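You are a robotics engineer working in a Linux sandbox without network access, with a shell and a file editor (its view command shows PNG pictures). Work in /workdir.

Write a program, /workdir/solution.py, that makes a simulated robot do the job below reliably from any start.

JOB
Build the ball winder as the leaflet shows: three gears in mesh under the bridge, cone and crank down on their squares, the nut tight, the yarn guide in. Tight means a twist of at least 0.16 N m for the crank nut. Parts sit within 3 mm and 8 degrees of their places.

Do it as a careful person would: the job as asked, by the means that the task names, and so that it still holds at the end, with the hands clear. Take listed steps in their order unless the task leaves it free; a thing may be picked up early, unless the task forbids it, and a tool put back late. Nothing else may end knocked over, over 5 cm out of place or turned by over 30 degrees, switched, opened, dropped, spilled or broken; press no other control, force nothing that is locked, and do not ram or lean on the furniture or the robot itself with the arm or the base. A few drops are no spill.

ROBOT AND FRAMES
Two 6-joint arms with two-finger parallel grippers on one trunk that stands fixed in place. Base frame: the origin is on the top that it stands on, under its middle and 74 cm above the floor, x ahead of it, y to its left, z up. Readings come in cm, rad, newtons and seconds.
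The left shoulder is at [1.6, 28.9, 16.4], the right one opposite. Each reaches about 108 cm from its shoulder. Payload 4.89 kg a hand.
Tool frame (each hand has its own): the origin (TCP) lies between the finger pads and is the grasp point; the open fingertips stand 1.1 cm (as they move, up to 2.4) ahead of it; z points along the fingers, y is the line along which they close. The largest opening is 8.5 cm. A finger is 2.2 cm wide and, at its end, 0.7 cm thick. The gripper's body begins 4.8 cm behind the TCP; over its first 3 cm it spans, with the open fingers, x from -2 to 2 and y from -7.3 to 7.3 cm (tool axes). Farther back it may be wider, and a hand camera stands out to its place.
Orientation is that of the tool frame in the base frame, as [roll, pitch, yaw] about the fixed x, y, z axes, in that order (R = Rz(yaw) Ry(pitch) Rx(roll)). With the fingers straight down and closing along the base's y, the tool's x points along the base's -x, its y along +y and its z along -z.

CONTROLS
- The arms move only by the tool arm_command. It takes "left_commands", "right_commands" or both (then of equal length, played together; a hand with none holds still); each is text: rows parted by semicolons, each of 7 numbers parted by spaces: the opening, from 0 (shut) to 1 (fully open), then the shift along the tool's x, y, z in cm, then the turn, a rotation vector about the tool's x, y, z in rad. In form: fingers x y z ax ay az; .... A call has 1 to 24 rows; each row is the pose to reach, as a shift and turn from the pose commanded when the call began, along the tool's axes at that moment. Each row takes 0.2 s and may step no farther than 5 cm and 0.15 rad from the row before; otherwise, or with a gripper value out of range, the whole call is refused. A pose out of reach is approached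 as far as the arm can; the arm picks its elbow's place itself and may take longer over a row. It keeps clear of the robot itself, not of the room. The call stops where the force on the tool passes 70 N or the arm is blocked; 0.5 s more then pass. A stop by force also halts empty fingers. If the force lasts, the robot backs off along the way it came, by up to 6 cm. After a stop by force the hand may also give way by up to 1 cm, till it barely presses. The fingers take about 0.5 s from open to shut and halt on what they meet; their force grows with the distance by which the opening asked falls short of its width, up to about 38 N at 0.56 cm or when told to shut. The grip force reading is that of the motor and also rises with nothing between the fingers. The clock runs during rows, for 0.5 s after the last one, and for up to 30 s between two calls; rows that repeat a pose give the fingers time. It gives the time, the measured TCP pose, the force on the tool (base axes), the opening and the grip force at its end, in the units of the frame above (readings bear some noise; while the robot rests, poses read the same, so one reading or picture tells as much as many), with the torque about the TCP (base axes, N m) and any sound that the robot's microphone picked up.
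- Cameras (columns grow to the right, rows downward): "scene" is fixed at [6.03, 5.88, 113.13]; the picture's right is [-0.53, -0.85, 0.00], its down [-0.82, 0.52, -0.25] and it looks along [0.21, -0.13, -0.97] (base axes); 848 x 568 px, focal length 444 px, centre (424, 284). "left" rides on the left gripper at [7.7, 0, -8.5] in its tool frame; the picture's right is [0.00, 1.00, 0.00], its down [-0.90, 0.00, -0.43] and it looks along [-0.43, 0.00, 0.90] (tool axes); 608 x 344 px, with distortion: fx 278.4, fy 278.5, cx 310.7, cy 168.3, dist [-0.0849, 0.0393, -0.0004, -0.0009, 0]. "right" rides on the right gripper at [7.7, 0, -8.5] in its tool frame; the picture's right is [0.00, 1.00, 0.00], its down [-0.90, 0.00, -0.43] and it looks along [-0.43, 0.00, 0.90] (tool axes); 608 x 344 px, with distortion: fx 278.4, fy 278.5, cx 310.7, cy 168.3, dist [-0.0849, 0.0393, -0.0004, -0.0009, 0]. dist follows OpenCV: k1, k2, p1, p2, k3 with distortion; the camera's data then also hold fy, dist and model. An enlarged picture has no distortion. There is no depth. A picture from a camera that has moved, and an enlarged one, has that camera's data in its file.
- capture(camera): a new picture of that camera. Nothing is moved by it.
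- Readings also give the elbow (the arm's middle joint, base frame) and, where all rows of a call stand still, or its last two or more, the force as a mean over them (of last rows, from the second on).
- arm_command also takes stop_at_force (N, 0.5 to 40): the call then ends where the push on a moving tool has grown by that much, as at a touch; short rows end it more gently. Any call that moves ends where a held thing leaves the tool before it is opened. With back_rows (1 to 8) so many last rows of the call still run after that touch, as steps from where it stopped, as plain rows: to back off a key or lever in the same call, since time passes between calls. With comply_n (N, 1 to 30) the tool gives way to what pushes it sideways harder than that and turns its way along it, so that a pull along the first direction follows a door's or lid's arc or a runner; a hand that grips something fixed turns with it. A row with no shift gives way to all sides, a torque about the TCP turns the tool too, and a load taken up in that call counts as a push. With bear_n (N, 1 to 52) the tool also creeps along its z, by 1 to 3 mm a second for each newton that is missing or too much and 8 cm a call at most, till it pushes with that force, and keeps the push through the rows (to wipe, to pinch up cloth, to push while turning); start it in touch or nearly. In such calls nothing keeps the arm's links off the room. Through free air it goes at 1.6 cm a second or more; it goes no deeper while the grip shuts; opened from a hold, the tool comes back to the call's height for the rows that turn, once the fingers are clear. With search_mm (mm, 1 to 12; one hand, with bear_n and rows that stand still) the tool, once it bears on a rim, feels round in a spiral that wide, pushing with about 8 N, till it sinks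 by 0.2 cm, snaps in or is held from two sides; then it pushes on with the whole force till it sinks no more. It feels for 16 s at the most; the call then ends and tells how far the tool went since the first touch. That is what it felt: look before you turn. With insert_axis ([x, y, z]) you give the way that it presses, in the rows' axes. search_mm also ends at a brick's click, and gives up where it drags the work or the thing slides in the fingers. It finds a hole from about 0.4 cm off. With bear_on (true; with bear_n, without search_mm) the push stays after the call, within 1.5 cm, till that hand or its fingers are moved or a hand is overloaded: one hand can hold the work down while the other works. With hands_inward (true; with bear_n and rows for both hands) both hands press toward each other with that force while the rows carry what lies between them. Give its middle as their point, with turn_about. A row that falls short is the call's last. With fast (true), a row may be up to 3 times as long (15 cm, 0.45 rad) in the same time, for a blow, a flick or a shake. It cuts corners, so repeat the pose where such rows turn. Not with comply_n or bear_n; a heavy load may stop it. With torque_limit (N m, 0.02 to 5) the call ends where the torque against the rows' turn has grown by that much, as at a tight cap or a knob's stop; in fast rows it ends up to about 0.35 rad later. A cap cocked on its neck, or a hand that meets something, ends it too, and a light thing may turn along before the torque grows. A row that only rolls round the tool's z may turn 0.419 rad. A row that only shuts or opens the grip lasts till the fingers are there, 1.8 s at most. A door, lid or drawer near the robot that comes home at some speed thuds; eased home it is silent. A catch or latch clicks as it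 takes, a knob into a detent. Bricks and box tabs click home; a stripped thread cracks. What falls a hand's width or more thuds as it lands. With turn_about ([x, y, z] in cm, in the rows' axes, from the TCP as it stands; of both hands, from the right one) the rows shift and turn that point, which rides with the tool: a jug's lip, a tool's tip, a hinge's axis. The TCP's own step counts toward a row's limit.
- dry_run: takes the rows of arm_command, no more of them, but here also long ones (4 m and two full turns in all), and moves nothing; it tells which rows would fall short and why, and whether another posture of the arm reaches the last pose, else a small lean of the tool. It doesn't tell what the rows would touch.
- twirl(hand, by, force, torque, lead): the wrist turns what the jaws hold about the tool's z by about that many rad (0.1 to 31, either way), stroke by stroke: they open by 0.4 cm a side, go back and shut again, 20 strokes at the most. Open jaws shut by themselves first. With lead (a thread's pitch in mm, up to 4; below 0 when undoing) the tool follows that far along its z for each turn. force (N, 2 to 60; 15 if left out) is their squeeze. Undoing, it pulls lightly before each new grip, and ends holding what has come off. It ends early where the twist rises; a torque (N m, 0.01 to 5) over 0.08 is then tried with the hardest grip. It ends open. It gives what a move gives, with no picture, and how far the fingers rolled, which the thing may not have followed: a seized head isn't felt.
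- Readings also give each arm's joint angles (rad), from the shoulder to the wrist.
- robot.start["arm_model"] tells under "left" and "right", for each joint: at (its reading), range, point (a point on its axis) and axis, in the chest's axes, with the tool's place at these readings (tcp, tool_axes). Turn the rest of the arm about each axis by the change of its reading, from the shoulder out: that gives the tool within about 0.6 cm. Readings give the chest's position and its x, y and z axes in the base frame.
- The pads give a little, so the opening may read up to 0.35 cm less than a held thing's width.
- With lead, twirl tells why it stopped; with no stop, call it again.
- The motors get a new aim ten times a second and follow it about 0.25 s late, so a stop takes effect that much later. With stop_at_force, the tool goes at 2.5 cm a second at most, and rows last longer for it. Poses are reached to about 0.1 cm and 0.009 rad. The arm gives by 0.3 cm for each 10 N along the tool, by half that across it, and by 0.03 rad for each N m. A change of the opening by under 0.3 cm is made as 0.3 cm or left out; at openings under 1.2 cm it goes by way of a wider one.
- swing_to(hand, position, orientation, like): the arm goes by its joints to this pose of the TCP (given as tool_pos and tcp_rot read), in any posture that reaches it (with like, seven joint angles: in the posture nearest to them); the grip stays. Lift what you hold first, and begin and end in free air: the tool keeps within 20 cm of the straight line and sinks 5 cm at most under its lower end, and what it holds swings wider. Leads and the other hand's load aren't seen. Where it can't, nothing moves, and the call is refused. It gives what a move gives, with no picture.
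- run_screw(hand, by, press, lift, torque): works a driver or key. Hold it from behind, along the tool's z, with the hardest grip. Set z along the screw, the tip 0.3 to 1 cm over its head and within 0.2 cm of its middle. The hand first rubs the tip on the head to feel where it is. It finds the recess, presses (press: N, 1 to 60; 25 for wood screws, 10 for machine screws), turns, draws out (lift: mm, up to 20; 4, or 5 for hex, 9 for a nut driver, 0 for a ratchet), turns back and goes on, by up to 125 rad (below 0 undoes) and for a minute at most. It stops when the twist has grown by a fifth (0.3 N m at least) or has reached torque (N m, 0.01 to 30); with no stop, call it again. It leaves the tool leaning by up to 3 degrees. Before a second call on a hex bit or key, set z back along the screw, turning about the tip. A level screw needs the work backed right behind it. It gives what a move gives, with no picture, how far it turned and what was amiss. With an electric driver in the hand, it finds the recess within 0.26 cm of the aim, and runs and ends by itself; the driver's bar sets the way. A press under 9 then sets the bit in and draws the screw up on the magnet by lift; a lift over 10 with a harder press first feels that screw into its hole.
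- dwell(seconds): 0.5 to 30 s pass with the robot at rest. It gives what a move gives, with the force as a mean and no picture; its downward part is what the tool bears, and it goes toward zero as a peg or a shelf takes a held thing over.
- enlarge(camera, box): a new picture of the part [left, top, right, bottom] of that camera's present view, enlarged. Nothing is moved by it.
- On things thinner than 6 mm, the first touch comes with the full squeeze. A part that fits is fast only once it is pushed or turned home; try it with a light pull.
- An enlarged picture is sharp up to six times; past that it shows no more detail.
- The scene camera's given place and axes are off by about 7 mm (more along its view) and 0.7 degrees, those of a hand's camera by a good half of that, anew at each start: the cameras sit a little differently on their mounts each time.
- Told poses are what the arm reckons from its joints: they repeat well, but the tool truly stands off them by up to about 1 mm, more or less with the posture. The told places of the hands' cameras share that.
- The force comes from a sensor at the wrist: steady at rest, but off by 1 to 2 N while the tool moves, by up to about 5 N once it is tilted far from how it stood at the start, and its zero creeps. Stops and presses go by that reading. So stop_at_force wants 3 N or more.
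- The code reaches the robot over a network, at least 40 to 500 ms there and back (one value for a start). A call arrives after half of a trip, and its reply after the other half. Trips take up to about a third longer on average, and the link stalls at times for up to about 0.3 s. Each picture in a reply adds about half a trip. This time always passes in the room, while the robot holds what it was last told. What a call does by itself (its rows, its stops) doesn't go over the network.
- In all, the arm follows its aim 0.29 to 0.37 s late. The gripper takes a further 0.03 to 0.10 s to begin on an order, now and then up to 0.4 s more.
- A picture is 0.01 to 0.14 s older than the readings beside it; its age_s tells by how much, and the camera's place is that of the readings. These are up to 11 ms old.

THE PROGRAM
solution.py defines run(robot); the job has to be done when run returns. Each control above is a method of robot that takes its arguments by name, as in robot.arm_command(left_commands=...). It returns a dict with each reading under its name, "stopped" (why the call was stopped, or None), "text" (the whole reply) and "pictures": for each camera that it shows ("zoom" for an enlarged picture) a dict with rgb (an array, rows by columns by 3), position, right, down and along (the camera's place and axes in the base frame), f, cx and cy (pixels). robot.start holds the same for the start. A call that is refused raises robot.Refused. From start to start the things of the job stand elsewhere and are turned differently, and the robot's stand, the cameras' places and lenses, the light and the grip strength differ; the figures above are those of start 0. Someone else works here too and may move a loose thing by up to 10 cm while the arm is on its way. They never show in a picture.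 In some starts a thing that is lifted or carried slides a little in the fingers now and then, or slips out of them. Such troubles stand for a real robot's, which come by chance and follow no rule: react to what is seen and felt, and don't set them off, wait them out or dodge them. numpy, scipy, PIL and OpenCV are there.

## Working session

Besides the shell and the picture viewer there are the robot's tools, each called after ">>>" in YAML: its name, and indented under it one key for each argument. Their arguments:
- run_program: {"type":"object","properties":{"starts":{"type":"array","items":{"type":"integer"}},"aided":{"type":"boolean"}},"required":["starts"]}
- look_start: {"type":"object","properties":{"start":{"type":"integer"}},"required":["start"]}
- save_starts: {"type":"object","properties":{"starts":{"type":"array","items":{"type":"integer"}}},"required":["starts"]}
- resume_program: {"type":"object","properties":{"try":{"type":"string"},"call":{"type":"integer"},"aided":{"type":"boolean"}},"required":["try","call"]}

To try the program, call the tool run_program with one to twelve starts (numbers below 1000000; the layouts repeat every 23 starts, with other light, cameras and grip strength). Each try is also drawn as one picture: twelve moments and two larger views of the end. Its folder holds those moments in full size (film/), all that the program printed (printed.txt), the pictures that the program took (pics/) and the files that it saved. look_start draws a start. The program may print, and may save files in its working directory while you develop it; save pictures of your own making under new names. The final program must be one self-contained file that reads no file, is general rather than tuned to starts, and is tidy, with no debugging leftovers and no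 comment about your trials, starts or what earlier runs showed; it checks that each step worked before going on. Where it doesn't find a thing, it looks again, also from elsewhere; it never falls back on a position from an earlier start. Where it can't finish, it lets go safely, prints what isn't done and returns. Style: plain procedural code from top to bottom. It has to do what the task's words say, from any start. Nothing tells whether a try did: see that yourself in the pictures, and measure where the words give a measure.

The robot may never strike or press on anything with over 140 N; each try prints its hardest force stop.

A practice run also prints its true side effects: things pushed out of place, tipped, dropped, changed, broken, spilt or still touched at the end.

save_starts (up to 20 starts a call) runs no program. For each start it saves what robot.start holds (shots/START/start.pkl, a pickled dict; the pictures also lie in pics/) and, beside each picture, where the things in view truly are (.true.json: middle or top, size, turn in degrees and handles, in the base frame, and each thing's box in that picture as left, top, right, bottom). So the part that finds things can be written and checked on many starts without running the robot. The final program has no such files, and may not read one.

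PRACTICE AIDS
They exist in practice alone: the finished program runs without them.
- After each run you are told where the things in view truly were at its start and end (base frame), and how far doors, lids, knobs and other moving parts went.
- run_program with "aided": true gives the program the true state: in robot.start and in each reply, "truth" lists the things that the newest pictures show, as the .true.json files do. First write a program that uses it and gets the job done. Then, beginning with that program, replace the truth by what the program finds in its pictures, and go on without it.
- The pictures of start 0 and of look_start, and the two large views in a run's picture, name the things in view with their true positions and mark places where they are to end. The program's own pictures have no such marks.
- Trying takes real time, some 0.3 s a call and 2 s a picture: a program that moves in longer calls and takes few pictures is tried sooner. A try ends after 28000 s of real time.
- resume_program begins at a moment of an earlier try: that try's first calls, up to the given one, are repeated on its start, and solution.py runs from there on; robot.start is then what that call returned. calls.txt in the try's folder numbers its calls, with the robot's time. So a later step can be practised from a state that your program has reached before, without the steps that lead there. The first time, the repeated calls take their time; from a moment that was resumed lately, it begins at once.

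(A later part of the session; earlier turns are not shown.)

```bash
cd /workdir && for s in 102 111 113 114; do echo == $s; grep -E "DROP|nudge|take_hold|put_down|lose" runs/039_start$s/notes.txt | grep -v "^ *= " | cut -c1-150; done; cat ev.sh
```

```text
== 102
  > close_in  large [pic10] False #52 t=73
  < close_in  -> plan[left direct=True cost=0.6 w=4.0/6.2 G=(0.00 0.00 3.82 h-120.0 t0.0)]  
  > take_hold  large plan[left direct=True cost=0.6 w=4.0/6.2 G=(0.00 0.00 3.82 h-120.0 t0.0)] #56 t=79
  < take_hold  -> True  
  > close_in  idler [pic18] False #83 t=123
  < close_in  -> plan[left direct=True cost=0.4 w=4.0/6.2 G=(-0.00 0.00 3.72 h0.0 t0.0)]  
  > take_hold  idler plan[left direct=True cost=0.4 w=4.0/6.2 G=(-0.00 0.00 3.72 h0.0 t0.0)] #87 t=127
  < take_hold  -> False  
  > close_in  idler [pic24] True #109 t=164
  < close_in  -> plan[left direct=True cost=1.3 w=4.0/6.2 G=(-0.00 0.00 3.72 h0.0 t0.0)]  
  > take_hold  idler plan[left direct=True cost=1.3 w=4.0/6.2 G=(-0.00 0.00 3.72 h0.0 t0.0)] #113 t=168
  < take_hold  -> True  
  > close_in  small [pic32] False #142 t=215
  < close_in  -> plan[right direct=True cost=0.4 w=4.0/6.2 G=(-0.00 -0.00 3.82 h15.0 t0.0)]  
  > take_hold  small plan[right direct=True cost=0.4 w=4.0/6.2 G=(-0.00 -0.00 3.82 h15.0 t0.0)] #146 t=220
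  < take_hold  -> True  
  > close_in  bridge [pic38] False #168 t=257
  < close_in  -> plan[right direct=True cost=1.2 w=5.6/7.8 G=(-0.00 -0.50 1.99 h90.0 t0.0)]  
  > take_hold  bridge plan[right direct=True cost=1.2 w=5.6/7.8 G=(-0.00 -0.50 1.99 h90.0 t0.0)] #172 t=264
  < take_hold  -> True  
    > lose  right #178 t=276
    < lose  -> False  
  > close_in  bridge [pic41] False #188 t=291
  < close_in  -> plan[left direct=True cost=1.5 w=5.6/7.8 G=(0.00 -0.50 1.99 h-90.0 t0.0)]  
  > take_hold  bridge plan[left direct=True cost=1.5 w=5.6/7.8 G=(0.00 -0.50 1.99 h-90.0 t0.0)] #194 t=301
  < take_hold  -> True  
    DROP bridge from [32.99 -2.76 13.11] truth [37.7, -2.7, 2.2] tilt 0 yaw -90.0
    > lose  left #203 t=317
    < lose  -> False  
  > close_in  bridge [pic44] False #215 t=336
  < close_in  -> plan[right direct=True cost=3.2 w=5.6/7.8 G=(-0.00 -0.50 1.99 h90.0 t0.0)]  
  > take_hold  bridge plan[right direct=True cost=3.2 w=5.6/7.8 G=(-0.00 -0.50 1.99 h90.0 t0.0)] #219 t=343
  < take_hold  -> True  
    DROP bridge from [29.47 -1.82 13.03] truth [34.2, -2.0, 2.0] tilt 20 yaw -90.0
    > lose  right #228 t=359
    < lose  -> False  
  > close_in  bridge [pic47 pic48] False #242 t=423
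  < close_in  -> None  (25s)
  > close_in  bridge [pic49 pic50] True #250 t=480
  < close_in  -> plan[right direct=True cost=7.6 w=5.6/7.8 G=(0.00 0.18 2.73 h90.0 t20.0)]  (3s)
  > take_hold  bridge plan[right direct=True cost=7.6 w=5.6/7.8 G=(0.00 0.18 2.73 h90.0 t20.0)] #254 t=510
  < take_hold  -> True  
  > close_in  crank [pic58] False #285 t=558
  < close_in  -> plan[right direct=True cost=6.7 w=4.4/6.6 G=(1.55 0.00 2.93 h180.0 t20.0)]  
  > take_hold  crank plan[right direct=True cost=6.7 w=4.4/6.6 G=(1.55 0.00 2.93 h180.0 t20.0)] #289 t=563
  < take_hold  -> True  
  > close_in  nut [pic64 pic65] False #314 t=604
  < close_in  -> plan[right direct=False cost=24.4 w=4.6/6.8 G=(2.16 -0.00 1.20 h-0.0 t90.0)]  (14s)
  > take_hold  nut plan[right direct=False cost=24.4 w=4.6/6.8 G=(2.16 -0.00 1.20 h-0.0 t90.0)] #318 t=623
  < take_hold  -> True  
  > put_down  nut plan[right direct=False cost=24.4 w=4.6/6.8 G=(2.16 -0.00 1.20 h-0.0 t90.0)] #322 t=632
  < put_down  -> None  
  > close_in  nut [pic68] False #333 t=651
  < close_in  -> plan[right direct=True cost=0.4 w=4.6/6.8 G=(-0.00 -0.00 2.69 h22.5 t0.0)]  
  > take_hold  nut plan[right direct=True cost=0.4 w=4.6/6.8 G=(-0.00 -0.00 2.69 h22.5 t0.0)] #337 t=656
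  < take_hold  -> True  
    DROP nut from [35.16 -4.28 11.53] truth [37.9, -5.8, 2.3] tilt 90 yaw 0.0
    > lose  right #346 t=671
    < lose  -> False  
  > close_in  nut [pic71 pic72] False #360 t=698
  < close_in  -> plan[left direct=False cost=20.9 w=4.6/6.8 G=(-0.49 -1.19 2.45 h-112.5 t60.0)]  (21s)
  > take_hold  nut plan[left direct=False cost=20.9 w=4.6/6.8 G=(-0.49 -1.19 2.45 h-112.5 t60.0)] #366 t=730
  < take_hold  -> True  
  > put_down  nut plan[left direct=False cost=20.9 w=4.6/6.8 G=(-0.49 -1.19 2.45 h-112.5 t60.0)] #370 t=739
  < put_down  -> None  
  > close_in  nut [pic75] False #381 t=758
  < close_in  -> plan[left direct=True cost=0.4 w=4.6/6.8 G=(-0.00 0.00 2.69 h-67.5 t0.0)]  
  > take_hold  nut plan[left direct=True cost=0.4 w=4.6/6.8 G=(-0.00 0.00 2.69 h-67.5 t0.0)] #385 t=762
  < take_hold  -> True  
    DROP nut from [31.34  7.13 11.85] truth [38.0, 9.6, 1.9] tilt 180 yaw -141.0
    > lose  left #394 t=780
    < lose  -> False  
  > close_in  nut [pic78 pic79] False #408 t=795
  < close_in  -> plan[left direct=False cost=34.3 w=4.7/6.9 G=(-0.59 -0.26 -0.95 h-156.5 t29.9)]  (40s)
  > take_hold  nut plan[left direct=False cost=34.3 w=4.7/6.9 G=(-0.59 -0.26 -0.95 h-156.5 t29.9)] #412 t=829
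  < take_hold  -> True  
  > put_down  nut plan[left direct=False cost=34.3 w=4.7/6.9 G=(-0.59 -0.26 -0.95 h-156.5 t29.9)] #416 t=838
  < put_down  -> None  
  > close_in  nut [pic82 pic83] False #431 t=863
  < close_in  -> plan[left direct=False cost=21.4 w=4.6/6.8 G=(1.33 0.55 1.53 h22.3 t104.9)]  (18s)
  > take_hold  nut plan[left direct=False cost=21.4 w=4.6/6.8 G=(1.33 0.55 1.53 h22.3 t104.9)] #435 t=887
  < take_hold  -> True  
  > put_down  nut plan[left direct=False cost=21.4 w=4.6/6.8 G=(1.33 0.55 1.53 h22.3 t104.9)] #439 t=896
  < put_down  -> None  
  > close_in  nut [pic86] False #450 t=914
  < close_in  -> plan[left direct=True cost=0.4 w=4.6/6.8 G=(-0.00 0.00 2.69 h-22.5 t0.0)]  
  > take_hold  nut plan[left direct=True cost=0.4 w=4.6/6.8 G=(-0.00 0.00 2.69 h-22.5 t0.0)] #454 t=918
  < take_hold  -> True  
  > close_in  cone [pic95] False #495 t=1126
  < close_in  -> plan[right direct=True cost=0.4 w=5.5/7.8 G=(-0.00 -0.00 6.80 h15.0 t0.0)]  
  > take_hold  cone plan[right direct=True cost=0.4 w=5.5/7.8 G=(-0.00 -0.00 6.80 h15.0 t0.0)] #499 t=1130
  < take_hold  -> True  
  > close_in  guide [pic101] False #524 t=1171
  < close_in  -> plan[right direct=True cost=1.3 w=3.0/5.2 G=(0.00 -0.00 8.65 h180.0 t0.0)]  
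  > take_hold  guide plan[right direct=True cost=1.3 w=3.0/5.2 G=(0.00 -0.00 8.65 h180.0 t0.0)] #528 t=1178
  < take_hold  -> True  
== 111
  > close_in  large [pic10] False #52 t=65
  < close_in  -> plan[left direct=True cost=7.1 w=4.0/6.2 G=(0.31 -0.53 4.00 h-60.0 t30.0)]  
  > take_hold  large plan[left direct=True cost=7.1 w=4.0/6.2 G=(0.31 -0.53 4.00 h-60.0 t30.0)] #56 t=70
  < take_hold  -> True  
    DROP large from [27.41 22.78 13.86] truth [26.7, 27.2, 3.3] tilt 0 yaw -158.0
    > lose  left #65 t=85
    < lose  -> False  
  > close_in  large [pic13] False #75 t=96
  < close_in  -> plan[left direct=True cost=1.2 w=4.0/6.2 G=(-0.00 0.00 3.82 h-30.0 t0.0)]  
  > take_hold  large plan[left direct=True cost=1.2 w=4.0/6.2 G=(-0.00 0.00 3.82 h-30.0 t0.0)] #79 t=100
  < take_hold  -> True  
  > close_in  idler [pic21] False #106 t=140
  < close_in  -> plan[left direct=True cost=0.8 w=4.0/6.2 G=(-0.00 0.00 3.72 h-15.0 t0.0)]  
  > take_hold  idler plan[left direct=True cost=0.8 w=4.0/6.2 G=(-0.00 0.00 3.72 h-15.0 t0.0)] #110 t=144
  < take_hold  -> True  
    DROP idler from [26.7   7.11 13.71] truth [29.3, 10.9, 2.8] tilt 16 yaw -29.0
    > lose  left #120 t=161
    < lose  -> False  
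  > close_in  idler [pic26 pic27] False #139 t=196
  < close_in  -> plan[left direct=True cost=1.4 w=4.0/6.2 G=(-0.00 0.00 3.72 h-30.0 t0.0)]  
  > take_hold  idler plan[left direct=True cost=1.4 w=4.0/6.2 G=(-0.00 0.00 3.72 h-30.0 t0.0)] #143 t=213
  < take_hold  -> True  
  > close_in  small [pic35] False #169 t=246
  < close_in  -> plan[left direct=True cost=0.4 w=4.0/6.2 G=(0.00 0.00 3.82 h-105.0 t0.0)]  
  > take_hold  small plan[left direct=True cost=0.4 w=4.0/6.2 G=(0.00 0.00 3.82 h-105.0 t0.0)] #173 t=252
  < take_hold  -> True  
    DROP small from [22.57 -2.46 12.04] truth [26.5, -6.0, 3.5] tilt 103 yaw -141.0
    > lose  left #183 t=268
    < lose  -> False  
  > close_in  small [pic40 pic41] False #204 t=311
  < close_in  -> plan[left direct=False cost=26.7 w=4.0/6.2 G=(0.76 1.73 3.17 h-113.8 t106.8)]  (30s)
  > take_hold  small plan[left direct=False cost=26.7 w=4.0/6.2 G=(0.76 1.73 3.17 h-113.8 t106.8)] #210 t=349
  < take_hold  -> True  
  > put_down  small plan[left direct=False cost=26.7 w=4.0/6.2 G=(0.76 1.73 3.17 h-113.8 t106.8)] #214 t=357
  < put_down  -> None  
  > close_in  small [pic46] False #230 t=380
  < close_in  -> plan[left direct=True cost=0.2 w=4.0/6.2 G=(-0.00 0.00 3.82 h-45.0 t0.0)]  
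  > take_hold  small plan[left direct=True cost=0.2 w=4.0/6.2 G=(-0.00 0.00 3.82 h-45.0 t0.0)] #234 t=384
  < take_hold  -> True  
    DROP small from [24.08 -1.16 11.96] truth [27.4, 1.9, 4.5] tilt 0 yaw 171.0
    > lose  left #244 t=400
    < lose  -> False  
  > close_in  small [pic51] False #259 t=414
  < close_in  -> plan[left direct=True cost=0.5 w=4.0/6.2 G=(0.00 -0.00 3.82 h150.0 t0.0)]  
  > take_hold  small plan[left direct=True cost=0.5 w=4.0/6.2 G=(0.00 -0.00 3.82 h150.0 t0.0)] #263 t=419
  < take_hold  -> True  
  > close_in  bridge [pic57] False #285 t=455
  < close_in  -> plan[left direct=True cost=1.1 w=5.6/7.8 G=(0.00 -0.50 1.99 h-90.0 t0.0)]  
  > take_hold  bridge plan[left direct=True cost=1.1 w=5.6/7.8 G=(0.00 -0.50 1.99 h-90.0 t0.0)] #289 t=462
  < take_hold  -> True  
    DROP bridge from [22.6   3.37 13.  ] truth [28.0, 3.1, 2.5] tilt 42 yaw -91.0
    > lose  left #298 t=476
    < lose  -> False  
  > close_in  bridge [pic60 pic61] False #312 t=538
  < close_in  -> None  (15s)
  > close_in  bridge [pic62 pic63] True #320 t=587
  < close_in  -> None  (15s)
  > nudge  bridge #320 t=587
  < nudge  -> None  
  > close_in  bridge [pic64 pic65] True #335 t=656
  < close_in  -> None  (13s)
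  > close_in  bridge [pic66 pic67] True #343 t=707
  < close_in  -> None  (14s)
  > nudge  bridge #343 t=707
  < nudge  -> None  
  > close_in  bridge [pic68 pic69] True #360 t=770
  < close_in  -> plan[right direct=False cost=20.6 w=5.6/7.8 G=(-0.57 0.30 2.07 h87.4 t24.3)]  (6s)
  > take_hold  bridge plan[right direct=False cost=20.6 w=5.6/7.8 G=(-0.57 0.30 2.07 h87.4 t24.3)] #364 t=788
  < take_hold  -> True  
  > put_down  bridge plan[right direct=False cost=20.6 w=5.6/7.8 G=(-0.57 0.30 2.07 h87.4 t24.3)] #368 t=798
  < put_down  -> None  
  > close_in  bridge [pic72] False #382 t=821
  < close_in  -> plan[left direct=True cost=3.3 w=5.6/7.8 G=(-0.00 -0.50 2.49 h90.0 t0.0)]  
  > take_hold  bridge plan[left direct=True cost=3.3 w=5.6/7.8 G=(-0.00 -0.50 2.49 h90.0 t0.0)] #386 t=825
  < take_hold  -> True  
  > close_in  crank [pic80 pic81] False #419 t=873
  < close_in  -> plan[right direct=False cost=13.7 w=3.4/5.6 G=(5.17 0.48 4.56 h75.0 t20.0)]  
  > take_hold  crank plan[right direct=False cost=13.7 w=3.4/5.6 G=(5.17 0.48 4.56 h75.0 t20.0)] #423 t=885
  < take_hold  -> True  
  > put_down  crank plan[right direct=False cost=13.7 w=3.4/5.6 G=(5.17 0.48 4.56 h75.0 t20.0)] #427 t=891
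  < put_down  -> None  
  > close_in  crank [pic86] False #448 t=924
  < close_in  -> plan[right direct=True cost=0.8 w=4.4/6.6 G=(2.20 -0.00 2.70 h180.0 t0.0)]  
  > take_hold  crank plan[right direct=True cost=0.8 w=4.4/6.6 G=(2.20 -0.00 2.70 h180.0 t0.0)] #452 t=929
  < take_hold  -> True  
  > close_in  nut [pic92] False #474 t=961
  < close_in  -> plan[right direct=False cost=16.2 w=4.6/6.8 G=(-0.19 0.47 2.92 h112.5 t20.0)]  (3s)
  > take_hold  nut plan[right direct=False cost=16.2 w=4.6/6.8 G=(-0.19 0.47 2.92 h112.5 t20.0)] #478 t=971
  < take_hold  -> True  
  > put_down  nut plan[right direct=False cost=16.2 w=4.6/6.8 G=(-0.19 0.47 2.92 h112.5 t20.0)] #482 t=978
  < put_down  -> None  
  > close_in  nut [pic95] False #493 t=994
  < close_in  -> plan[right direct=True cost=0.6 w=4.6/6.8 G=(-0.00 -0.00 2.69 h22.5 t0.0)]  
  > take_hold  nut plan[right direct=True cost=0.6 w=4.6/6.8 G=(-0.00 -0.00 2.69 h22.5 t0.0)] #497 t=998
  < take_hold  -> True  
    DROP nut from [ 40.22 -15.43   7.91] truth [41.3, -19.8, 1.9] tilt 0 yaw -78.0
    > lose  right #506 t=1011
    < lose  -> False  
  > close_in  nut [pic98 pic99] False #520 t=1037
  < close_in  -> plan[right direct=True cost=0.6 w=4.6/6.8 G=(-0.00 0.00 2.69 h0.0 t0.0)]  
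  > take_hold  nut plan[right direct=True cost=0.6 w=4.6/6.8 G=(-0.00 0.00 2.69 h0.0 t0.0)] #524 t=1041
  < take_hold  -> True  
    DROP nut from [ 39.73 -13.96  10.61] truth [41.0, -18.5, 1.9] tilt 0 yaw -77.0
    > lose  right #533 t=1055
    < lose  -> False  
  > close_in  nut [pic102] False #543 t=1075
  < close_in  -> plan[right direct=True cost=0.8 w=4.6/6.8 G=(-0.00 0.00 2.69 h-22.5 t0.0)]  
  > take_hold  nut plan[right direct=True cost=0.8 w=4.6/6.8 G=(-0.00 0.00 2.69 h-22.5 t0.0)] #547 t=1081
  < take_hold  -> True  
  > close_in  cone [pic111] False #586 t=1289
  < close_in  -> plan[right direct=True cost=0.5 w=5.5/7.8 G=(-0.00 -0.00 6.80 h15.0 t0.0)]  
  > take_hold  cone plan[right direct=True cost=0.5 w=5.5/7.8 G=(-0.00 -0.00 6.80 h15.0 t0.0)] #590 t=1293
  < take_hold  -> True  
    > lose  right #596 t=1303
    < lose  -> False  
  > close_in  cone [pic114] False #606 t=1312
  < close_in  -> plan[right direct=True cost=0.4 w=5.5/7.8 G=(-0.00 -0.00 6.80 h30.0 t0.0)]  
  > take_hold  cone plan[right direct=True cost=0.4 w=5.5/7.8 G=(-0.00 -0.00 6.80 h30.0 t0.0)] #610 t=1316
  < take_hold  -> True  
    DROP cone from [24.5  -4.01 16.03] truth [35.2, -8.3, 3.7] tilt 108 yaw -102.0
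    > lose  right #619 t=1331
    < lose  -> False  
  > close_in  cone [pic117 pic118] False #633 t=1355
  < close_in  -> plan[right direct=False cost=23.3 w=5.6/7.8 G=(-1.16 -0.01 5.86 h0.6 t102.5)]  (6s)
  > take_hold  cone plan[right direct=False cost=23.3 w=5.6/7.8 G=(-1.16 -0.01 5.86 h0.6 t102.5)] #637 t=1367
  < take_hold  -> True  
  > put_down  cone plan[right direct=False cost=23.3 w=5.6/7.8 G=(-1.16 -0.01 5.86 h0.6 t102.5)] #641 t=1374
  < put_down  -> None  
  > close_in  cone [pic121] False #652 t=1392
  < close_in  -> plan[right direct=True cost=0.7 w=5.5/7.8 G=(-0.00 0.00 6.80 h-15.0 t0.0)]  
  > take_hold  cone plan[right direct=True cost=0.7 w=5.5/7.8 G=(-0.00 0.00 6.80 h-15.0 t0.0)] #656 t=1396
  < take_hold  -> True  
    DROP cone from [29.24 -7.77 16.05] truth [31.9, -10.7, 4.9] tilt 0 yaw -120.0
    > lose  right #665 t=1411
    < lose  -> False  
  > close_in  cone [pic124] False #675 t=1420
  < close_in  -> plan[right direct=True cost=0.2 w=5.5/7.8 G=(-0.00 -0.00 6.80 h30.0 t0.0)]  
  > take_hold  cone plan[right direct=True cost=0.2 w=5.5/7.8 G=(-0.00 -0.00 6.80 h30.0 t0.0)] #679 t=1425
  < take_hold  -> True  
  > close_in  guide [pic130] False #704 t=1460
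  < close_in  -> plan[right direct=True cost=1.6 w=3.0/5.2 G=(0.00 -0.00 8.65 h180.0 t0.0)]  
  > take_hold  guide plan[right direct=True cost=1.6 w=3.0/5.2 G=(0.00 -0.00 8.65 h180.0 t0.0)] #708 t=1466
  < take_hold  -> True  
    DROP guide from [ 24.87 -12.71  14.  ] truth [28.9, -10.7, 1.5] tilt 90 yaw -29.0
    > lose  right #717 t=1482
    < lose  -> False  
  > close_in  guide [pic133 pic134] False #731 t=1531
  < close_in  -> plan[right direct=False cost=21.7 w=2.3/5.4 G=(-0.08 2.34 8.16 h-87.4 t60.3)]  (3s)
  > take_hold  guide plan[right direct=False cost=21.7 w=2.3/5.4 G=(-0.08 2.34 8.16 h-87.4 t60.3)] #735 t=1546
  < take_hold  -> True  
  > put_down  guide plan[right direct=False cost=21.7 w=2.3/5.4 G=(-0.08 2.34 8.16 h-87.4 t60.3)] #739 t=1554
  < put_down  -> None  
  > close_in  guide [pic137 pic138] False #754 t=1574
  < close_in  -> plan[right direct=True cost=13.5 w=3.2/5.4 G=(-0.00 -1.67 7.62 h90.0 t30.0)]  
  > take_hold  guide plan[right direct=True cost=13.5 w=3.2/5.4 G=(-0.00 -1.67 7.62 h90.0 t30.0)] #758 t=1584
  < take_hold  -> True  
== 113
  > close_in  large [pic10 pic11] False #58 t=76
  < close_in  -> plan[right direct=True cost=5.7 w=4.0/6.2 G=(-0.11 -0.40 4.00 h75.0 t20.0)]  
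  > take_hold  large plan[right direct=True cost=5.7 w=4.0/6.2 G=(-0.11 -0.40 4.00 h75.0 t20.0)] #63 t=96
  < take_hold  -> True  
    DROP large from [20.32  4.01 16.57] truth [18.6, 2.9, 4.5] tilt 3 yaw 24.0
    > lose  right #72 t=110
    < lose  -> False  
  > close_in  large [pic14] False #84 t=124
  < close_in  -> plan[left direct=True cost=0.6 w=4.0/6.2 G=(0.00 0.00 3.82 h-165.0 t0.0)]  
  > take_hold  large plan[left direct=True cost=0.6 w=4.0/6.2 G=(0.00 0.00 3.82 h-165.0 t0.0)] #88 t=130
  < take_hold  -> True  
  > close_in  idler [pic22] False #115 t=169
  < close_in  -> plan[left direct=True cost=2.9 w=4.0/6.2 G=(0.31 0.08 3.88 h15.0 t10.0)]  
  > take_hold  idler plan[left direct=True cost=2.9 w=4.0/6.2 G=(0.31 0.08 3.88 h15.0 t10.0)] #119 t=174
  < take_hold  -> True  
  > close_in  small [pic30] False #146 t=210
  < close_in  -> None  (4s)
  > close_in  small [pic36] True #167 t=233
  < close_in  -> plan[left direct=True cost=0.7 w=4.0/6.2 G=(0.00 0.00 3.82 h-165.0 t0.0)]  
  > take_hold  small plan[left direct=True cost=0.7 w=4.0/6.2 G=(0.00 0.00 3.82 h-165.0 t0.0)] #171 t=237
  < take_hold  -> True  
  > close_in  bridge [pic42] False #193 t=270
  < close_in  -> plan[left direct=True cost=1.1 w=5.6/7.8 G=(0.00 -0.50 1.99 h-90.0 t0.0)]  
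  > take_hold  bridge plan[left direct=True cost=1.1 w=5.6/7.8 G=(0.00 -0.50 1.99 h-90.0 t0.0)] #197 t=276
  < take_hold  -> True  
  > close_in  crank [pic50] False #226 t=314
  < close_in  -> plan[right direct=False cost=21.1 w=3.4/5.6 G=(4.75 1.07 4.13 h105.0 t50.0)]  (5s)
  > take_hold  crank plan[right direct=False cost=21.1 w=3.4/5.6 G=(4.75 1.07 4.13 h105.0 t50.0)] #230 t=322
  < take_hold  -> False  
  > close_in  crank [pic54] True #247 t=344
  < close_in  -> plan[right direct=False cost=23.1 w=3.4/5.6 G=(4.75 1.07 4.13 h105.0 t50.0)]  (7s)
  > take_hold  crank plan[right direct=False cost=23.1 w=3.4/5.6 G=(4.75 1.07 4.13 h105.0 t50.0)] #257 t=355
  < take_hold  -> False  
  > nudge  crank #261 t=361
  < nudge  -> None  (10s)
  > close_in  crank [pic58] True #291 t=397
  < close_in  -> plan[right direct=False cost=27.0 w=4.9/7.1 G=(0.28 0.23 2.72 h165.0 t44.8)]  (41s)
  > take_hold  crank plan[right direct=False cost=27.0 w=4.9/7.1 G=(0.28 0.23 2.72 h165.0 t44.8)] #361 t=445
  < take_hold  -> True  
  > put_down  crank plan[right direct=False cost=27.0 w=4.9/7.1 G=(0.28 0.23 2.72 h165.0 t44.8)] #365 t=453
    > lose  right #369 t=456
    < lose  -> False  
  < put_down  -> False  
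  > close_in  crank [pic64] False #388 t=500
  < close_in  -> plan[right direct=False cost=19.0 w=4.4/6.6 G=(1.25 0.00 2.93 h180.0 t30.0)]  (12s)
  > take_hold  crank plan[right direct=False cost=19.0 w=4.4/6.6 G=(1.25 0.00 2.93 h180.0 t30.0)] #404 t=517
  < take_hold  -> True  
  > put_down  crank plan[right direct=False cost=19.0 w=4.4/6.6 G=(1.25 0.00 2.93 h180.0 t30.0)] #408 t=525
  < put_down  -> None  
  > close_in  crank [pic69] False #429 t=553
  < close_in  -> plan[right direct=True cost=1.4 w=4.4/6.6 G=(2.20 -0.00 2.70 h180.0 t0.0)]  
  > take_hold  crank plan[right direct=True cost=1.4 w=4.4/6.6 G=(2.20 -0.00 2.70 h180.0 t0.0)] #433 t=560
  < take_hold  -> True  
  > close_in  nut [pic75] False #454 t=590
  < close_in  -> None  (12s)
  > close_in  nut [pic77] True #462 t=609
  < close_in  -> plan[right direct=False cost=23.5 w=4.7/6.9 G=(1.62 -0.43 2.16 h-15.2 t60.2)]  (10s)
  > take_hold  nut plan[right direct=False cost=23.5 w=4.7/6.9 G=(1.62 -0.43 2.16 h-15.2 t60.2)] #466 t=621
  < take_hold  -> True  
    > lose  right #470 t=631
    < lose  -> False  
  > close_in  nut [pic80] False #482 t=646
  < close_in  -> plan[right direct=False cost=24.2 w=3.7/6.8 G=(-0.91 0.91 2.45 h135.0 t60.0)]  (9s)
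  > take_hold  nut plan[right direct=False cost=24.2 w=3.7/6.8 G=(-0.91 0.91 2.45 h135.0 t60.0)] #486 t=661
  < take_hold  -> True  
  > put_down  nut plan[right direct=False cost=24.2 w=3.7/6.8 G=(-0.91 0.91 2.45 h135.0 t60.0)] #490 t=669
  < put_down  -> None  
  > close_in  nut [pic83] False #501 t=684
  < close_in  -> plan[right direct=True cost=0.5 w=4.6/6.8 G=(-0.00 -0.00 2.69 h22.5 t0.0)]  
  > take_hold  nut plan[right direct=True cost=0.5 w=4.6/6.8 G=(-0.00 -0.00 2.69 h22.5 t0.0)] #505 t=688
  < take_hold  -> True  
    DROP nut from [33.42 -3.09 11.64] truth [35.7, -7.1, 1.9] tilt 0 yaw 33.0
    > lose  right #514 t=703
    < lose  -> False  
  > close_in  nut [pic88] False #532 t=732
  < close_in  -> plan[right direct=True cost=1.1 w=4.6/6.8 G=(-0.00 -0.00 2.69 h90.0 t0.0)]  
  > take_hold  nut plan[right direct=True cost=1.1 w=4.6/6.8 G=(-0.00 -0.00 2.69 h90.0 t0.0)] #536 t=738
  < take_hold  -> True  
  > close_in  nut [pic97] False #587 t=956
  < close_in  -> plan[left direct=True cost=0.3 w=4.6/6.8 G=(-0.00 -0.00 2.69 h67.5 t0.0)]  
  > take_hold  nut plan[left direct=True cost=0.3 w=4.6/6.8 G=(-0.00 -0.00 2.69 h67.5 t0.0)] #591 t=960
  < take_hold  -> True  
    > lose  left #595 t=969
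    < lose  -> False  
  > close_in  nut [pic100] False #605 t=986
  < close_in  -> plan[left direct=True cost=0.6 w=4.6/6.8 G=(-0.00 -0.00 2.69 h90.0 t0.0)]  
  > take_hold  nut plan[left direct=True cost=0.6 w=4.6/6.8 G=(-0.00 -0.00 2.69 h90.0 t0.0)] #609 t=990
  < take_hold  -> True  
  > close_in  cone [pic105] False #635 t=1031
  < close_in  -> plan[right direct=True cost=0.3 w=5.5/7.8 G=(-0.00 -0.00 6.80 h30.0 t0.0)]  
  > take_hold  cone plan[right direct=True cost=0.3 w=5.5/7.8 G=(-0.00 -0.00 6.80 h30.0 t0.0)] #639 t=1035
  < take_hold  -> True  
    DROP cone from [22.63 -2.54 16.  ] truth [34.0, -8.4, 3.7] tilt 108 yaw -109.0
    > lose  right #648 t=1049
    < lose  -> False  
  > close_in  cone [pic108 pic109] False #662 t=1075
  < close_in  -> plan[right direct=False cost=23.5 w=5.6/7.8 G=(-1.16 -0.00 5.85 h0.0 t102.0)]  (9s)
  > take_hold  cone plan[right direct=False cost=23.5 w=5.6/7.8 G=(-1.16 -0.00 5.85 h0.0 t102.0)] #666 t=1090
  < take_hold  -> True  
  > put_down  cone plan[right direct=False cost=23.5 w=5.6/7.8 G=(-1.16 -0.00 5.85 h0.0 t102.0)] #670 t=1098
  < put_down  -> None  
  > close_in  cone [pic112] False #681 t=1115
  < close_in  -> plan[right direct=True cost=0.2 w=5.5/7.8 G=(-0.00 -0.00 6.80 h30.0 t0.0)]  
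  > take_hold  cone plan[right direct=True cost=0.2 w=5.5/7.8 G=(-0.00 -0.00 6.80 h30.0 t0.0)] #685 t=1120
  < take_hold  -> True  
    DROP cone from [ 32.89 -11.75  16.05] truth [35.4, -15.6, 4.9] tilt 0 yaw -125.0
    > lose  right #694 t=1134
    < lose  -> False  
  > close_in  cone [pic115] False #704 t=1143
  < close_in  -> plan[right direct=True cost=0.3 w=5.5/7.8 G=(-0.00 -0.00 6.80 h30.0 t0.0)]  
  > take_hold  cone plan[right direct=True cost=0.3 w=5.5/7.8 G=(-0.00 -0.00 6.80 h30.0 t0.0)] #708 t=1147
  < take_hold  -> True  
  > close_in  guide [pic121] False #735 t=1185
  < close_in  -> plan[right direct=True cost=1.7 w=3.0/5.2 G=(0.00 -0.00 8.65 h180.0 t0.0)]  
  > take_hold  guide plan[right direct=True cost=1.7 w=3.0/5.2 G=(0.00 -0.00 8.65 h180.0 t0.0)] #739 t=1193
  < take_hold  -> True  
  > close_in  guide [pic127] False #760 t=1219
  < close_in  -> plan[right direct=True cost=1.2 w=3.0/5.2 G=(-0.00 0.00 8.65 h0.0 t0.0)]  
== 114
  > close_in  large [pic10 pic11] False #56 t=80
  < close_in  -> None  (7s)
  > close_in  large [pic15] True #72 t=117
  < close_in  -> plan[left direct=True cost=6.8 w=4.0/6.2 G=(-0.43 -0.43 4.00 h-135.0 t30.0)]  
  > take_hold  large plan[left direct=True cost=6.8 w=4.0/6.2 G=(-0.43 -0.43 4.00 h-135.0 t30.0)] #76 t=122
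  < take_hold  -> True  
  > close_in  idler [pic23] False #103 t=166
  < close_in  -> plan[left direct=True cost=0.3 w=4.0/6.2 G=(-0.00 0.00 3.72 h-15.0 t0.0)]  
  > take_hold  idler plan[left direct=True cost=0.3 w=4.0/6.2 G=(-0.00 0.00 3.72 h-15.0 t0.0)] #107 t=171
  < take_hold  -> True  
  > close_in  small [pic31] False #138 t=219
  < close_in  -> plan[left direct=True cost=0.3 w=4.0/6.2 G=(0.00 0.00 3.82 h-165.0 t0.0)]  
  > take_hold  small plan[left direct=True cost=0.3 w=4.0/6.2 G=(0.00 0.00 3.82 h-165.0 t0.0)] #142 t=223
  < take_hold  -> True  
  > close_in  bridge [pic37] False #166 t=264
  < close_in  -> plan[right direct=True cost=1.2 w=5.6/7.8 G=(-0.00 -0.50 1.99 h90.0 t0.0)]  
  > take_hold  bridge plan[right direct=True cost=1.2 w=5.6/7.8 G=(-0.00 -0.50 1.99 h90.0 t0.0)] #170 t=271
  < take_hold  -> True  
    DROP bridge from [33.13 -2.11 13.06] truth [35.9, -2.2, 2.0] tilt 13 yaw -88.0
    > lose  right #179 t=286
    < lose  -> False  
  > close_in  bridge [pic40 pic41] False #193 t=338
  < close_in  -> plan[left direct=False cost=27.7 w=4.7/7.8 G=(0.52 -8.72 2.57 h-93.7 t31.9)]  (22s)
  > take_hold  bridge plan[left direct=False cost=27.7 w=4.7/7.8 G=(0.52 -8.72 2.57 h-93.7 t31.9)] #199 t=377
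  < take_hold  -> True  
  > put_down  bridge plan[left direct=False cost=27.7 w=4.7/7.8 G=(0.52 -8.72 2.57 h-93.7 t31.9)] #203 t=386
  < put_down  -> None  
  > close_in  bridge [pic44] False #215 t=406
  < close_in  -> plan[left direct=True cost=2.7 w=5.6/7.8 G=(0.00 -0.50 2.49 h-90.0 t0.0)]  
  > take_hold  bridge plan[left direct=True cost=2.7 w=5.6/7.8 G=(0.00 -0.50 2.49 h-90.0 t0.0)] #219 t=412
  < take_hold  -> True  
    DROP bridge from [36.9  12.95 13.34] truth [37.2, 15.4, 1.4] tilt 0 yaw 9.0
    > lose  left #228 t=428
    < lose  -> False  
  > close_in  bridge [pic47] False #238 t=468
  < close_in  -> plan[left direct=True cost=2.5 w=5.6/7.8 G=(0.00 -0.50 2.49 h-90.0 t0.0)]  
  > take_hold  bridge plan[left direct=True cost=2.5 w=5.6/7.8 G=(0.00 -0.50 2.49 h-90.0 t0.0)] #242 t=473
  < take_hold  -> True  
  > close_in  crank [pic55 pic56] False #275 t=525
  < close_in  -> plan[right direct=False cost=15.4 w=3.4/5.6 G=(5.17 0.48 4.56 h75.0 t20.0)]  
  > take_hold  crank plan[right direct=False cost=15.4 w=3.4/5.6 G=(5.17 0.48 4.56 h75.0 t20.0)] #279 t=536
  < take_hold  -> True  
  > put_down  crank plan[right direct=False cost=15.4 w=3.4/5.6 G=(5.17 0.48 4.56 h75.0 t20.0)] #283 t=543
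  < put_down  -> None  
  > close_in  crank [pic61] False #304 t=578
  < close_in  -> plan[right direct=True cost=0.8 w=4.4/6.6 G=(2.20 -0.00 2.70 h180.0 t0.0)]  
  > take_hold  crank plan[right direct=True cost=0.8 w=4.4/6.6 G=(2.20 -0.00 2.70 h180.0 t0.0)] #308 t=582
  < take_hold  -> True  
  > close_in  nut [pic67] False #329 t=614
  < close_in  -> plan[right direct=False cost=11.2 w=4.6/6.8 G=(0.18 -0.18 2.84 h-45.0 t10.0)]  
  > take_hold  nut plan[right direct=False cost=11.2 w=4.6/6.8 G=(0.18 -0.18 2.84 h-45.0 t10.0)] #333 t=618
  < take_hold  -> True  
  > put_down  nut plan[right direct=False cost=11.2 w=4.6/6.8 G=(0.18 -0.18 2.84 h-45.0 t10.0)] #337 t=626
  < put_down  -> None  
  > close_in  nut [pic70] False #348 t=643
  < close_in  -> plan[right direct=True cost=0.4 w=4.6/6.8 G=(-0.00 0.00 2.69 h-22.5 t0.0)]  
  > take_hold  nut plan[right direct=True cost=0.4 w=4.6/6.8 G=(-0.00 0.00 2.69 h-22.5 t0.0)] #352 t=648
  < take_hold  -> True  
  > close_in  nut [pic78] False #384 t=831
  < close_in  -> plan[left direct=True cost=0.1 w=4.6/6.8 G=(-0.00 0.00 2.69 h-45.0 t0.0)]  
  > take_hold  nut plan[left direct=True cost=0.1 w=4.6/6.8 G=(-0.00 0.00 2.69 h-45.0 t0.0)] #388 t=836
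  < take_hold  -> True  
  > close_in  cone [pic83] False #414 t=896
  < close_in  -> plan[right direct=True cost=0.3 w=5.5/7.8 G=(-0.00 -0.00 6.80 h15.0 t0.0)]  
  > take_hold  cone plan[right direct=True cost=0.3 w=5.5/7.8 G=(-0.00 -0.00 6.80 h15.0 t0.0)] #418 t=900
  < take_hold  -> True  
  > close_in  guide [pic89] False #439 t=930
  < close_in  -> plan[right direct=True cost=1.3 w=3.0/5.2 G=(0.00 -0.00 8.65 h180.0 t0.0)]  
  > take_hold  guide plan[right direct=True cost=1.3 w=3.0/5.2 G=(0.00 -0.00 8.65 h180.0 t0.0)] #443 t=936
  < take_hold  -> True  
#!/bin/bash
# ev.sh RUN: events per start
for d in runs/$1_start*; do echo -n "${d#runs/}: "; grep -E "^> do_step|< put_down|< lose|take_hold  -> False|fit_part  -> False|push_home  -> False|sits_right  -> False|twist_on_nut  ->|close_in  -> None|look_for  -> None|= sightings.*pic[0-9][0-9]|Traceback|search_mm" $d/notes.txt | sed -E 's/^> do_step +([a-z]{2}).*/[\1]/; s/.*put_down.*/pd/; s/.*< lose.*/LOSE/; s/.*take_hold.*/TH!/; s/.*fit_part.*/FIT!/; s/.*push_home.*/PUSH!/; s/.*sits_right.*/SIT!/; s/.*twist_on_nut +-> ([-0-9.]+).*/\1/; s/.*close_in.*/CI!/; s/.*look_for.*/LF!/; s/.*= sightings.*/sv/; s/.*search_mm.*/srch/' | tr '\n' ' ' | sed -E 's/^(sv )*//; s/(\[..\] )+(\[..\] )/\2/g'; echo; done
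```

```bash
cd /workdir && ./ev.sh 039; awk '/take_hold  nut plan.*#352/,/do_step  cone/' runs/039_start114/notes.txt | cut -c1-210 | head -70; awk '/take_hold  nut plan.*#536/,/do_step  cone/' runs/039_start113/notes.txt | cut -c1-210 | head -50; awk '/do_step  guide/,/XXX/' runs/039_start113/notes.txt | cut -c1-210 | head -40
```

```text
039_start102: [id] TH! [br] LOSE FIT! LOSE FIT! LOSE FIT! CI! [nu] pd LOSE FIT! pd LOSE FIT! pd pd 0.39 [gu] 
039_start111: [la] LOSE FIT! [id] LOSE FIT! [sm] LOSE FIT! pd LOSE FIT! [br] LOSE FIT! CI! CI! CI! CI! pd [cr] pd [nu] pd LOSE FIT! LOSE FIT! 0.39 [co] LOSE FIT! LOSE FIT! pd LOSE FIT! [gu] LOSE FIT! pd 
039_start113: [la] LOSE FIT! [sm] CI! [cr] TH! TH! LOSE pd pd [nu] CI! LOSE pd LOSE FIT! srch 0.04 0.34 SIT! LOSE 0.30 [co] LOSE FIT! pd LOSE FIT! [gu] SIT! 
039_start114: [la] CI! [br] LOSE FIT! pd LOSE FIT! [cr] pd [nu] pd srch 0.35 [gu] 
  > take_hold  nut plan[right direct=True cost=0.4 w=4.6/6.8 G=(-0.00 0.00 2.69 h-22.5 t0.0)] #352 t=648
    #354 t=653 arm_command {'stop_at_force': 8} [42.72, -17.88, 3.67] F [-0.2, 0.5, 1.4] M [-0.07, -0.04, 0.01] w 4.59 |  []
  < take_hold  -> True  
  > lift  nut plan[right direct=True cost=0.4 w=4.6/6.8 G=(-0.00 0.00 2.69 h-22.5 t0.0)] #355 t=655
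  < lift  -> True  
  > fit_part  nut plan[right direct=True cost=0.4 w=4.6/6.8 G=(-0.00 0.00 2.69 h-22.5 t0.0)] #356 t=657
    = follow_base  [pic72] -> True (27.69 -2.95 -0.02 h-0.0 t0.0) sup 0.88 
    refined nut [pic73] 0.54 (27.72 3.32 9.78 h44.5 t1.3) by [-0.05  0.08  0.07] [-1.66 -0.2  -0.28]
    > push_home  right nut (27.70 3.27 8.03 h44.5 t0.0) #361 t=662
      #363 t=666 arm_command {'comply_n': 2, 'stop_at_force': 5} [27.78, 3.13, 11.07] F [-0.2, 0.7, 1.3] M [-0.08, 0.04, -0.01] w 2.77 | row 7 (right hand): the force on the tool changed by as much as was asked
      #364 t=684 arm_command {'bear_n': 12, 'search_mm': 3, 'insert_axis': [0.01, -0.0316, 0.9995]} [27.81, 3.1, 10.54] F [-3.8, 2.3, 9.3] M [0.03, 0.07, 0.01] w 2.77 |  ['the right tool went since the first to
      #365 t=685 arm_command {'comply_n': 2, 'stop_at_force': 18} [27.81, 3.1, 10.54] F [-4.8, 0.8, 14.3] M [-0.01, 0.13, 0.01] w 2.77 |  []
    < push_home  -> True  
  < fit_part  -> True  
  > tighten  right #365 t=685
    #366 t=690 arm_command {'bear_n': 5, 'comply_n': 2} [27.83, 3.22, 10.46] F [-0.1, -0.3, 4.5] M [-0.05, 0.25, 0.01] w 2.77 |  []
    #367 t=750 twirl {'hand': 'right', 'by': 15.707963267948966, 'lead': 1.25, 'torque': 0.21} [27.82, 3.17, 10.02] F [-0.3, 0.5, 0.5] M [-0.07, -0.07, -0.02] w 4.12 |  ['fingers rolled: 15.359', 'strokes: 6']
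    refined nut [pic74] 0.59 (27.78 3.17 7.71 h-81.8 t0.3) by [-0.12  0.09  0.31] [ 2.96 -1.96 -6.58]
    #370 t=813 twirl {'hand': 'right', 'by': 15.707963267948966, 'lead': 1.25, 'torque': 0.21} [27.82, 3.14, 9.56] F [0.3, 0.6, 1.1] M [-0.08, 0.02, -0.01] w 4.12 |  ['fingers rolled: 15.708', 'strokes: 6']
    refined nut [pic75] 0.28 (27.58 3.02 7.36 h-79.4 t11.0) by [-0.15  0.05  0.4 ] [-3.46  6.72 -4.8 ]
  < tighten  -> False  
  > sits_right  right nut #374 t=818
    = follow_base  [pic76] -> True (27.73 -3.04 -0.02 h0.0 t0.0) sup 0.93 
    = follow_crank  [pic76] -> None (27.82 3.17 6.03 h-179.9 t5.1) 
    refined nut [pic77] 0.61 (27.75 3.17 7.37 h-69.3 t0.0) by [0.01 0.06 0.03] [ 6.07 -9.17 10.03]
    = is_seated  nut -> True off [ 0.02  0.02 -0.66  0.01  0.05  0.  ] 
  < sits_right  -> True  
  > look_for  nut #378 t=821
    > confirm  nut (27.75 3.17 7.37 h-69.3 t0.0) #378 t=821
      = locate  nut [pic78] (27.75 3.17 7.37 h-69.3 t0.0) -> [0.74 (27.80 3.18 7.39 h-2.1 t0.8)]  
    < confirm  -> [pic78]  
  < look_for  -> [pic78]  
  > close_in  nut [pic78] False #384 t=831
    refined nut [pic79] 0.56 (27.80 3.14 7.38 h-2.0 t0.4) by [-0.   -0.03 -0.01] [-0.28  0.31  0.1 ]
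    refined nut [pic78 pic79] 0.60 (27.78 3.15 7.42 h-2.0 t0.4) by [-0.01  0.01  0.04] [-0.58  0.53  0.04]
  < close_in  -> plan[left direct=True cost=0.1 w=4.6/6.8 G=(-0.00 0.00 2.69 h-45.0 t0.0)]  
  = is_seated  nut 1.00 -> True off [ 0.05 -0.03 -0.61 -0.36  0.21  0.  ] 
  > take_hold  nut plan[left direct=True cost=0.1 w=4.6/6.8 G=(-0.00 0.00 2.69 h-45.0 t0.0)] #388 t=836
    #390 t=841 arm_command {'stop_at_force': 8} [27.75, 3.17, 10.12] F [0.3, 0.8, -0.2] M [-0.13, 0.03, 0.01] w 4.59 |  []
  < take_hold  -> True  
  > tighten  left #391 t=843
    #392 t=868 twirl {'hand': 'left', 'by': 15.707963267948966, 'lead': 1.25, 'torque': 0.21} [27.82, 3.08, 10.05] F [0.2, 1.0, -0.4] M [-0.14, 0.03, 0.0] w 4.17 | the twist at the wrist rose to the torque aske
    refined nut [pic80] 0.63 (27.77 3.16 7.30 h24.4 t0.2) by [-0.05  0.09 -0.06] [0.84 0.06 5.54]
    > twist_on_nut  left #394 t=869
    < twist_on_nut  -> 0.35  
  < tighten  -> True  
  > sits_right  left nut #404 t=884
    = follow_base  [pic81] -> True (27.71 -3.02 -0.02 h-0.2 t0.0) sup 0.92 
    = follow_crank  [pic81] -> None (27.83 3.19 6.03 h179.9 t5.1) 
    refined nut [pic82] 0.52 (27.77 3.19 7.30 h21.7 t0.3) by [-0.    0.03 -0.  ] [ 0.02 -0.25 -2.7 ]
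    = is_seated  nut -> True off [ 0.03 -0.02 -0.73  0.14 -0.23  0.  ] 
  < sits_right  -> True  
< do_step  -> True  (7s)
> do_step  cone #408 t=887
  > take_hold  nut plan[right direct=True cost=1.1 w=4.6/6.8 G=(-0.00 -0.00 2.69 h90.0 t0.0)] #536 t=738
    #538 t=743 arm_command {'stop_at_force': 8} [35.74, -6.96, 3.61] F [-0.2, -0.4, -0.2] M [0.07, -0.03, 0.03] w 4.61 |  []
  < take_hold  -> True  
  > lift  nut plan[right direct=True cost=1.1 w=4.6/6.8 G=(-0.00 -0.00 2.69 h90.0 t0.0)] #539 t=744
  < lift  -> True  
  > fit_part  nut plan[right direct=True cost=1.1 w=4.6/6.8 G=(-0.00 -0.00 2.69 h90.0 t0.0)] #540 t=746
    = follow_base  [pic90] -> True (22.73 2.05 -0.01 h-0.2 t0.0) sup 0.82 
    refined nut [pic91] 0.67 (22.90 8.30 9.82 h-0.4 t1.3) by [ 0.03 -0.06  0.15] [ 0.68 -1.27 -0.26]
    > push_home  right nut (22.76 8.27 8.04 h-0.4 t0.0) #545 t=750
      #547 t=753 arm_command {'comply_n': 2, 'stop_at_force': 5} [22.79, 8.36, 11.14] F [-0.4, 0.1, -0.2] M [0.0, -0.07, 0.02] w 2.75 | row 5 (right hand): the force on the tool changed by as much as was asked;
      #548 t=759 arm_command {'bear_n': 12, 'search_mm': 3, 'insert_axis': [-0.01, -0.0206, 0.9997]} [22.74, 7.97, 10.54] F [0.4, 0.0, 0.8] M [0.06, -0.02, 0.01] w 2.75 | row 2 (right hand): it sank and bears a
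      #549 t=760 arm_command {'comply_n': 2, 'stop_at_force': 18} [22.74, 7.97, 10.54] F [-0.2, -1.4, 5.1] M [0.02, 0.04, 0.01] w 2.75 |  []
    < push_home  -> True  
  < fit_part  -> True  
  > tighten  right #549 t=760
    #550 t=766 arm_command {'bear_n': 5, 'comply_n': 2} [22.7, 7.71, 10.49] F [-1.1, -0.4, 4.4] M [0.02, 0.04, 0.03] w 2.75 |  []
    #551 t=828 twirl {'hand': 'right', 'by': 15.707963267948966, 'lead': 1.25, 'torque': 0.21} [22.73, 7.84, 10.12] F [0.0, -0.1, -0.4] M [0.02, -0.01, 0.01] w 4.12 |  ['fingers rolled: 15.708', 'strokes: 6']
    refined nut [pic92] 0.65 (22.80 7.98 7.69 h-173.9 t0.4) by [0.09 0.05 0.1 ] [ 0.44 -0.72 -1.29]
    #554 t=892 twirl {'hand': 'right', 'by': 15.707963267948966, 'lead': 1.25, 'torque': 0.21} [22.7, 7.79, 9.69] F [-0.5, -0.1, 0.1] M [0.03, -0.08, 0.0] w 4.12 |  ['fingers rolled: 15.708', 'strokes: 6']
    refined nut [pic93] 0.67 (22.72 7.95 7.39 h-174.2 t0.3) by [0.04 0.08 0.23] [ 0.47 -0.65 -1.74]
    > twist_on_nut  right #556 t=893
    < twist_on_nut  -> 0.04  
    #565 t=929 twirl {'hand': 'right', 'by': 12.566370614359172, 'lead': 1.25, 'torque': 0.21} [22.63, 7.84, 9.6] F [0.1, 0.5, -0.4] M [-0.06, 0.01, 0.01] w 4.15 | the twist at the wrist rose to the torque aske
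    refined nut [pic94] 0.72 (22.68 7.96 7.30 h-112.8 t0.0) by [0.09 0.11 0.23] [1.24 1.36 2.85]
    > twist_on_nut  right #567 t=930
    < twist_on_nut  -> 0.34  
  < tighten  -> True  
  > sits_right  right nut #577 t=944
    = follow_base  [pic95] -> True (22.65 2.06 -0.01 h-0.0 t0.0) sup 0.50 
    = follow_crank  [pic95] -> None (22.77 8.30 6.03 h-173.8 t5.3) 
    refined nut [pic96] 0.62 (22.69 7.94 7.31 h-112.8 t0.1) by [ 0.01 -0.02  0.01] [ 0.05 -0.13  0.04]
    = is_seated  nut -> False off [ 0.3   0.16 -0.74  0.07  0.13 -0.  ] 
  < sits_right  -> False  
  > look_for  nut #581 t=947
    > confirm  nut (22.69 7.94 7.31 h-112.8 t0.1) #581 t=947
      = locate  nut [pic97] (22.69 7.94 7.31 h-112.8 t0.1) -> [0.79 (22.73 7.88 7.30 h-112.7 t0.5)]  
    < confirm  -> [pic97]  
  < look_for  -> [pic97]  
  > close_in  nut [pic97] False #587 t=956
    refined nut [pic98] 0.61 (22.71 7.85 7.32 h-112.7 t0.3) by [-0.02 -0.03  0.02] [-0.09  0.15 -0.02]
    refined nut [pic97 pic98] 0.61 (22.69 7.85 7.33 h-112.6 t1.0) by [-0.    0.01  0.01] [-0.76  1.15  0.16]
  < close_in  -> plan[left direct=True cost=0.3 w=4.6/6.8 G=(-0.00 -0.00 2.69 h67.5 t0.0)]  
  = is_seated  nut 1.00 -> False off [ 0.37  0.22 -0.73  0.16  0.31  0.  ] 
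  > take_hold  nut plan[left direct=True cost=0.3 w=4.6/6.8 G=(-0.00 -0.00 2.69 h67.5 t0.0)] #591 t=960
    #593 t=964 arm_command {'stop_at_force': 8} [22.7, 7.81, 10.06] F [-0.6, 0.9, -0.3] M [-0.15, -0.08, 0.05] w 4.61 |  []
  < take_hold  -> True  
  > lift  nut plan[left direct=True cost=0.3 w=4.6/6.8 G=(-0.00 -0.00 2.69 h67.5 t0.0)] #594 t=966
    #595 t=969 arm_command {'comply_n': 2, 'stop_at_force': 25} [22.77, 7.65, 11.67] F [0.0, 0.2, -0.7] M [-0.05, 0.01, 0.02] w 0.0 | row 13 (left hand): the held thing left the tool; the commanded pose is now 
    > lose  left #595 t=969
    < lose  -> False  
> do_step  guide #731 t=1181
  > look_for  guide #731 t=1181
    > confirm  guide (28.77 -29.50 1.30 h90.0 t0.0) #731 t=1181
      = locate  guide [pic121] (28.77 -29.50 1.30 h90.0 t0.0) -> [0.66 (28.69 -29.30 1.14 h89.7 t0.2)]  
    < confirm  -> [pic121]  
  < look_for  -> [pic121]  
  > close_in  guide [pic121] False #735 t=1185
    refined guide [pic122] 0.56 (28.71 -29.43 0.98 h88.4 t0.3) by [ 0.02 -0.11 -0.16] [-0.2   0.06 -1.23]
    refined guide [pic121 pic122] 0.58 (28.70 -29.31 1.26 h88.7 t0.7) by [0.   0.15 0.28] [-0.33  0.17  0.25]
  < close_in  -> plan[right direct=True cost=1.7 w=3.0/5.2 G=(0.00 -0.00 8.65 h180.0 t0.0)]  
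  = is_seated  guide -> False off [  6.05 -20.13  -1.56  -0.32   0.17  87.95] 
  > take_hold  guide plan[right direct=True cost=1.7 w=3.0/5.2 G=(0.00 -0.00 8.65 h180.0 t0.0)] #739 t=1193
    #741 t=1197 arm_command {'stop_at_force': 8} [28.74, -29.36, 9.66] F [0.0, -0.4, -0.2] M [0.07, 0.0, 0.03] w 2.99 |  []
  < take_hold  -> True  
  > lift  guide plan[right direct=True cost=1.7 w=3.0/5.2 G=(0.00 -0.00 8.65 h180.0 t0.0)] #742 t=1199
  < lift  -> True  
  > fit_part  guide plan[right direct=True cost=1.7 w=3.0/5.2 G=(0.00 -0.00 8.65 h180.0 t0.0)] #743 t=1200
    = follow_base  [pic123] -> True (22.69 1.97 -0.01 h0.1 t0.0) sup 0.80 
    refined guide [pic124] 0.56 (22.73 -9.29 5.25 h-178.9 t0.2) by [0.08 0.06 0.1 ] [-0.09 -0.06  1.33]
    > push_home  right guide (22.71 -9.26 2.53 h-179.9 t0.0) #748 t=1205
      #750 t=1210 arm_command {'comply_n': 2, 'stop_at_force': 18} [22.7, -9.31, 10.87] F [0.6, -0.6, 0.6] M [0.06, -0.18, 0.02] w 1.19 |  []
    < push_home  -> True  
  < fit_part  -> True  
  > sits_right  right guide #752 t=1213
    = follow_base  [pic125] -> True (22.68 1.95 -0.01 h0.1 t0.0) sup 0.81 
    refined guide [pic126] 0.56 (22.62 -9.22 2.12 h179.8 t1.6) by [-0.01 -0.   -0.21] [ 0.61  1.45 -0.32]
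    = is_seated  guide -> False off [ 0.07 -0.06 -0.42 -0.42 -1.5  -0.27] 
  < sits_right  -> False  
  > look_for  guide #756 t=1216
    > confirm  guide (22.62 -9.22 2.12 h179.8 t1.6) #756 t=1216
      = locate  guide [pic127] (22.62 -9.22 2.12 h179.8 t1.6) -> [0.68 (22.67 -9.23 2.56 h-1.1 t0.7)]  (9s)
    < confirm  -> [pic127]  (10s)
  < look_for  -> [pic127]  (10s)
  > close_in  guide [pic127] False #760 t=1219
    refined guide [pic128] 0.66 (22.71 -9.23 2.48 h-0.6 t0.5) by [ 0.07 -0.01 -0.08] [0.09 0.26 0.54]
    refined guide [pic127 pic128] 0.60 (22.57 -9.21 2.42 h-0.7 t0.6) by [-0.05  0.01 -0.06] [ 0.12  0.99 -0.1 ]
  < close_in  -> plan[right direct=True cost=1.2 w=3.0/5.2 G=(-0.00 0.00 8.65 h0.0 t0.0)]  
  = is_seated  guide -> True off [-0.13  0.07 -0.11  0.31  0.53 -0.81] 
< do_step  -> True  (14s)
```

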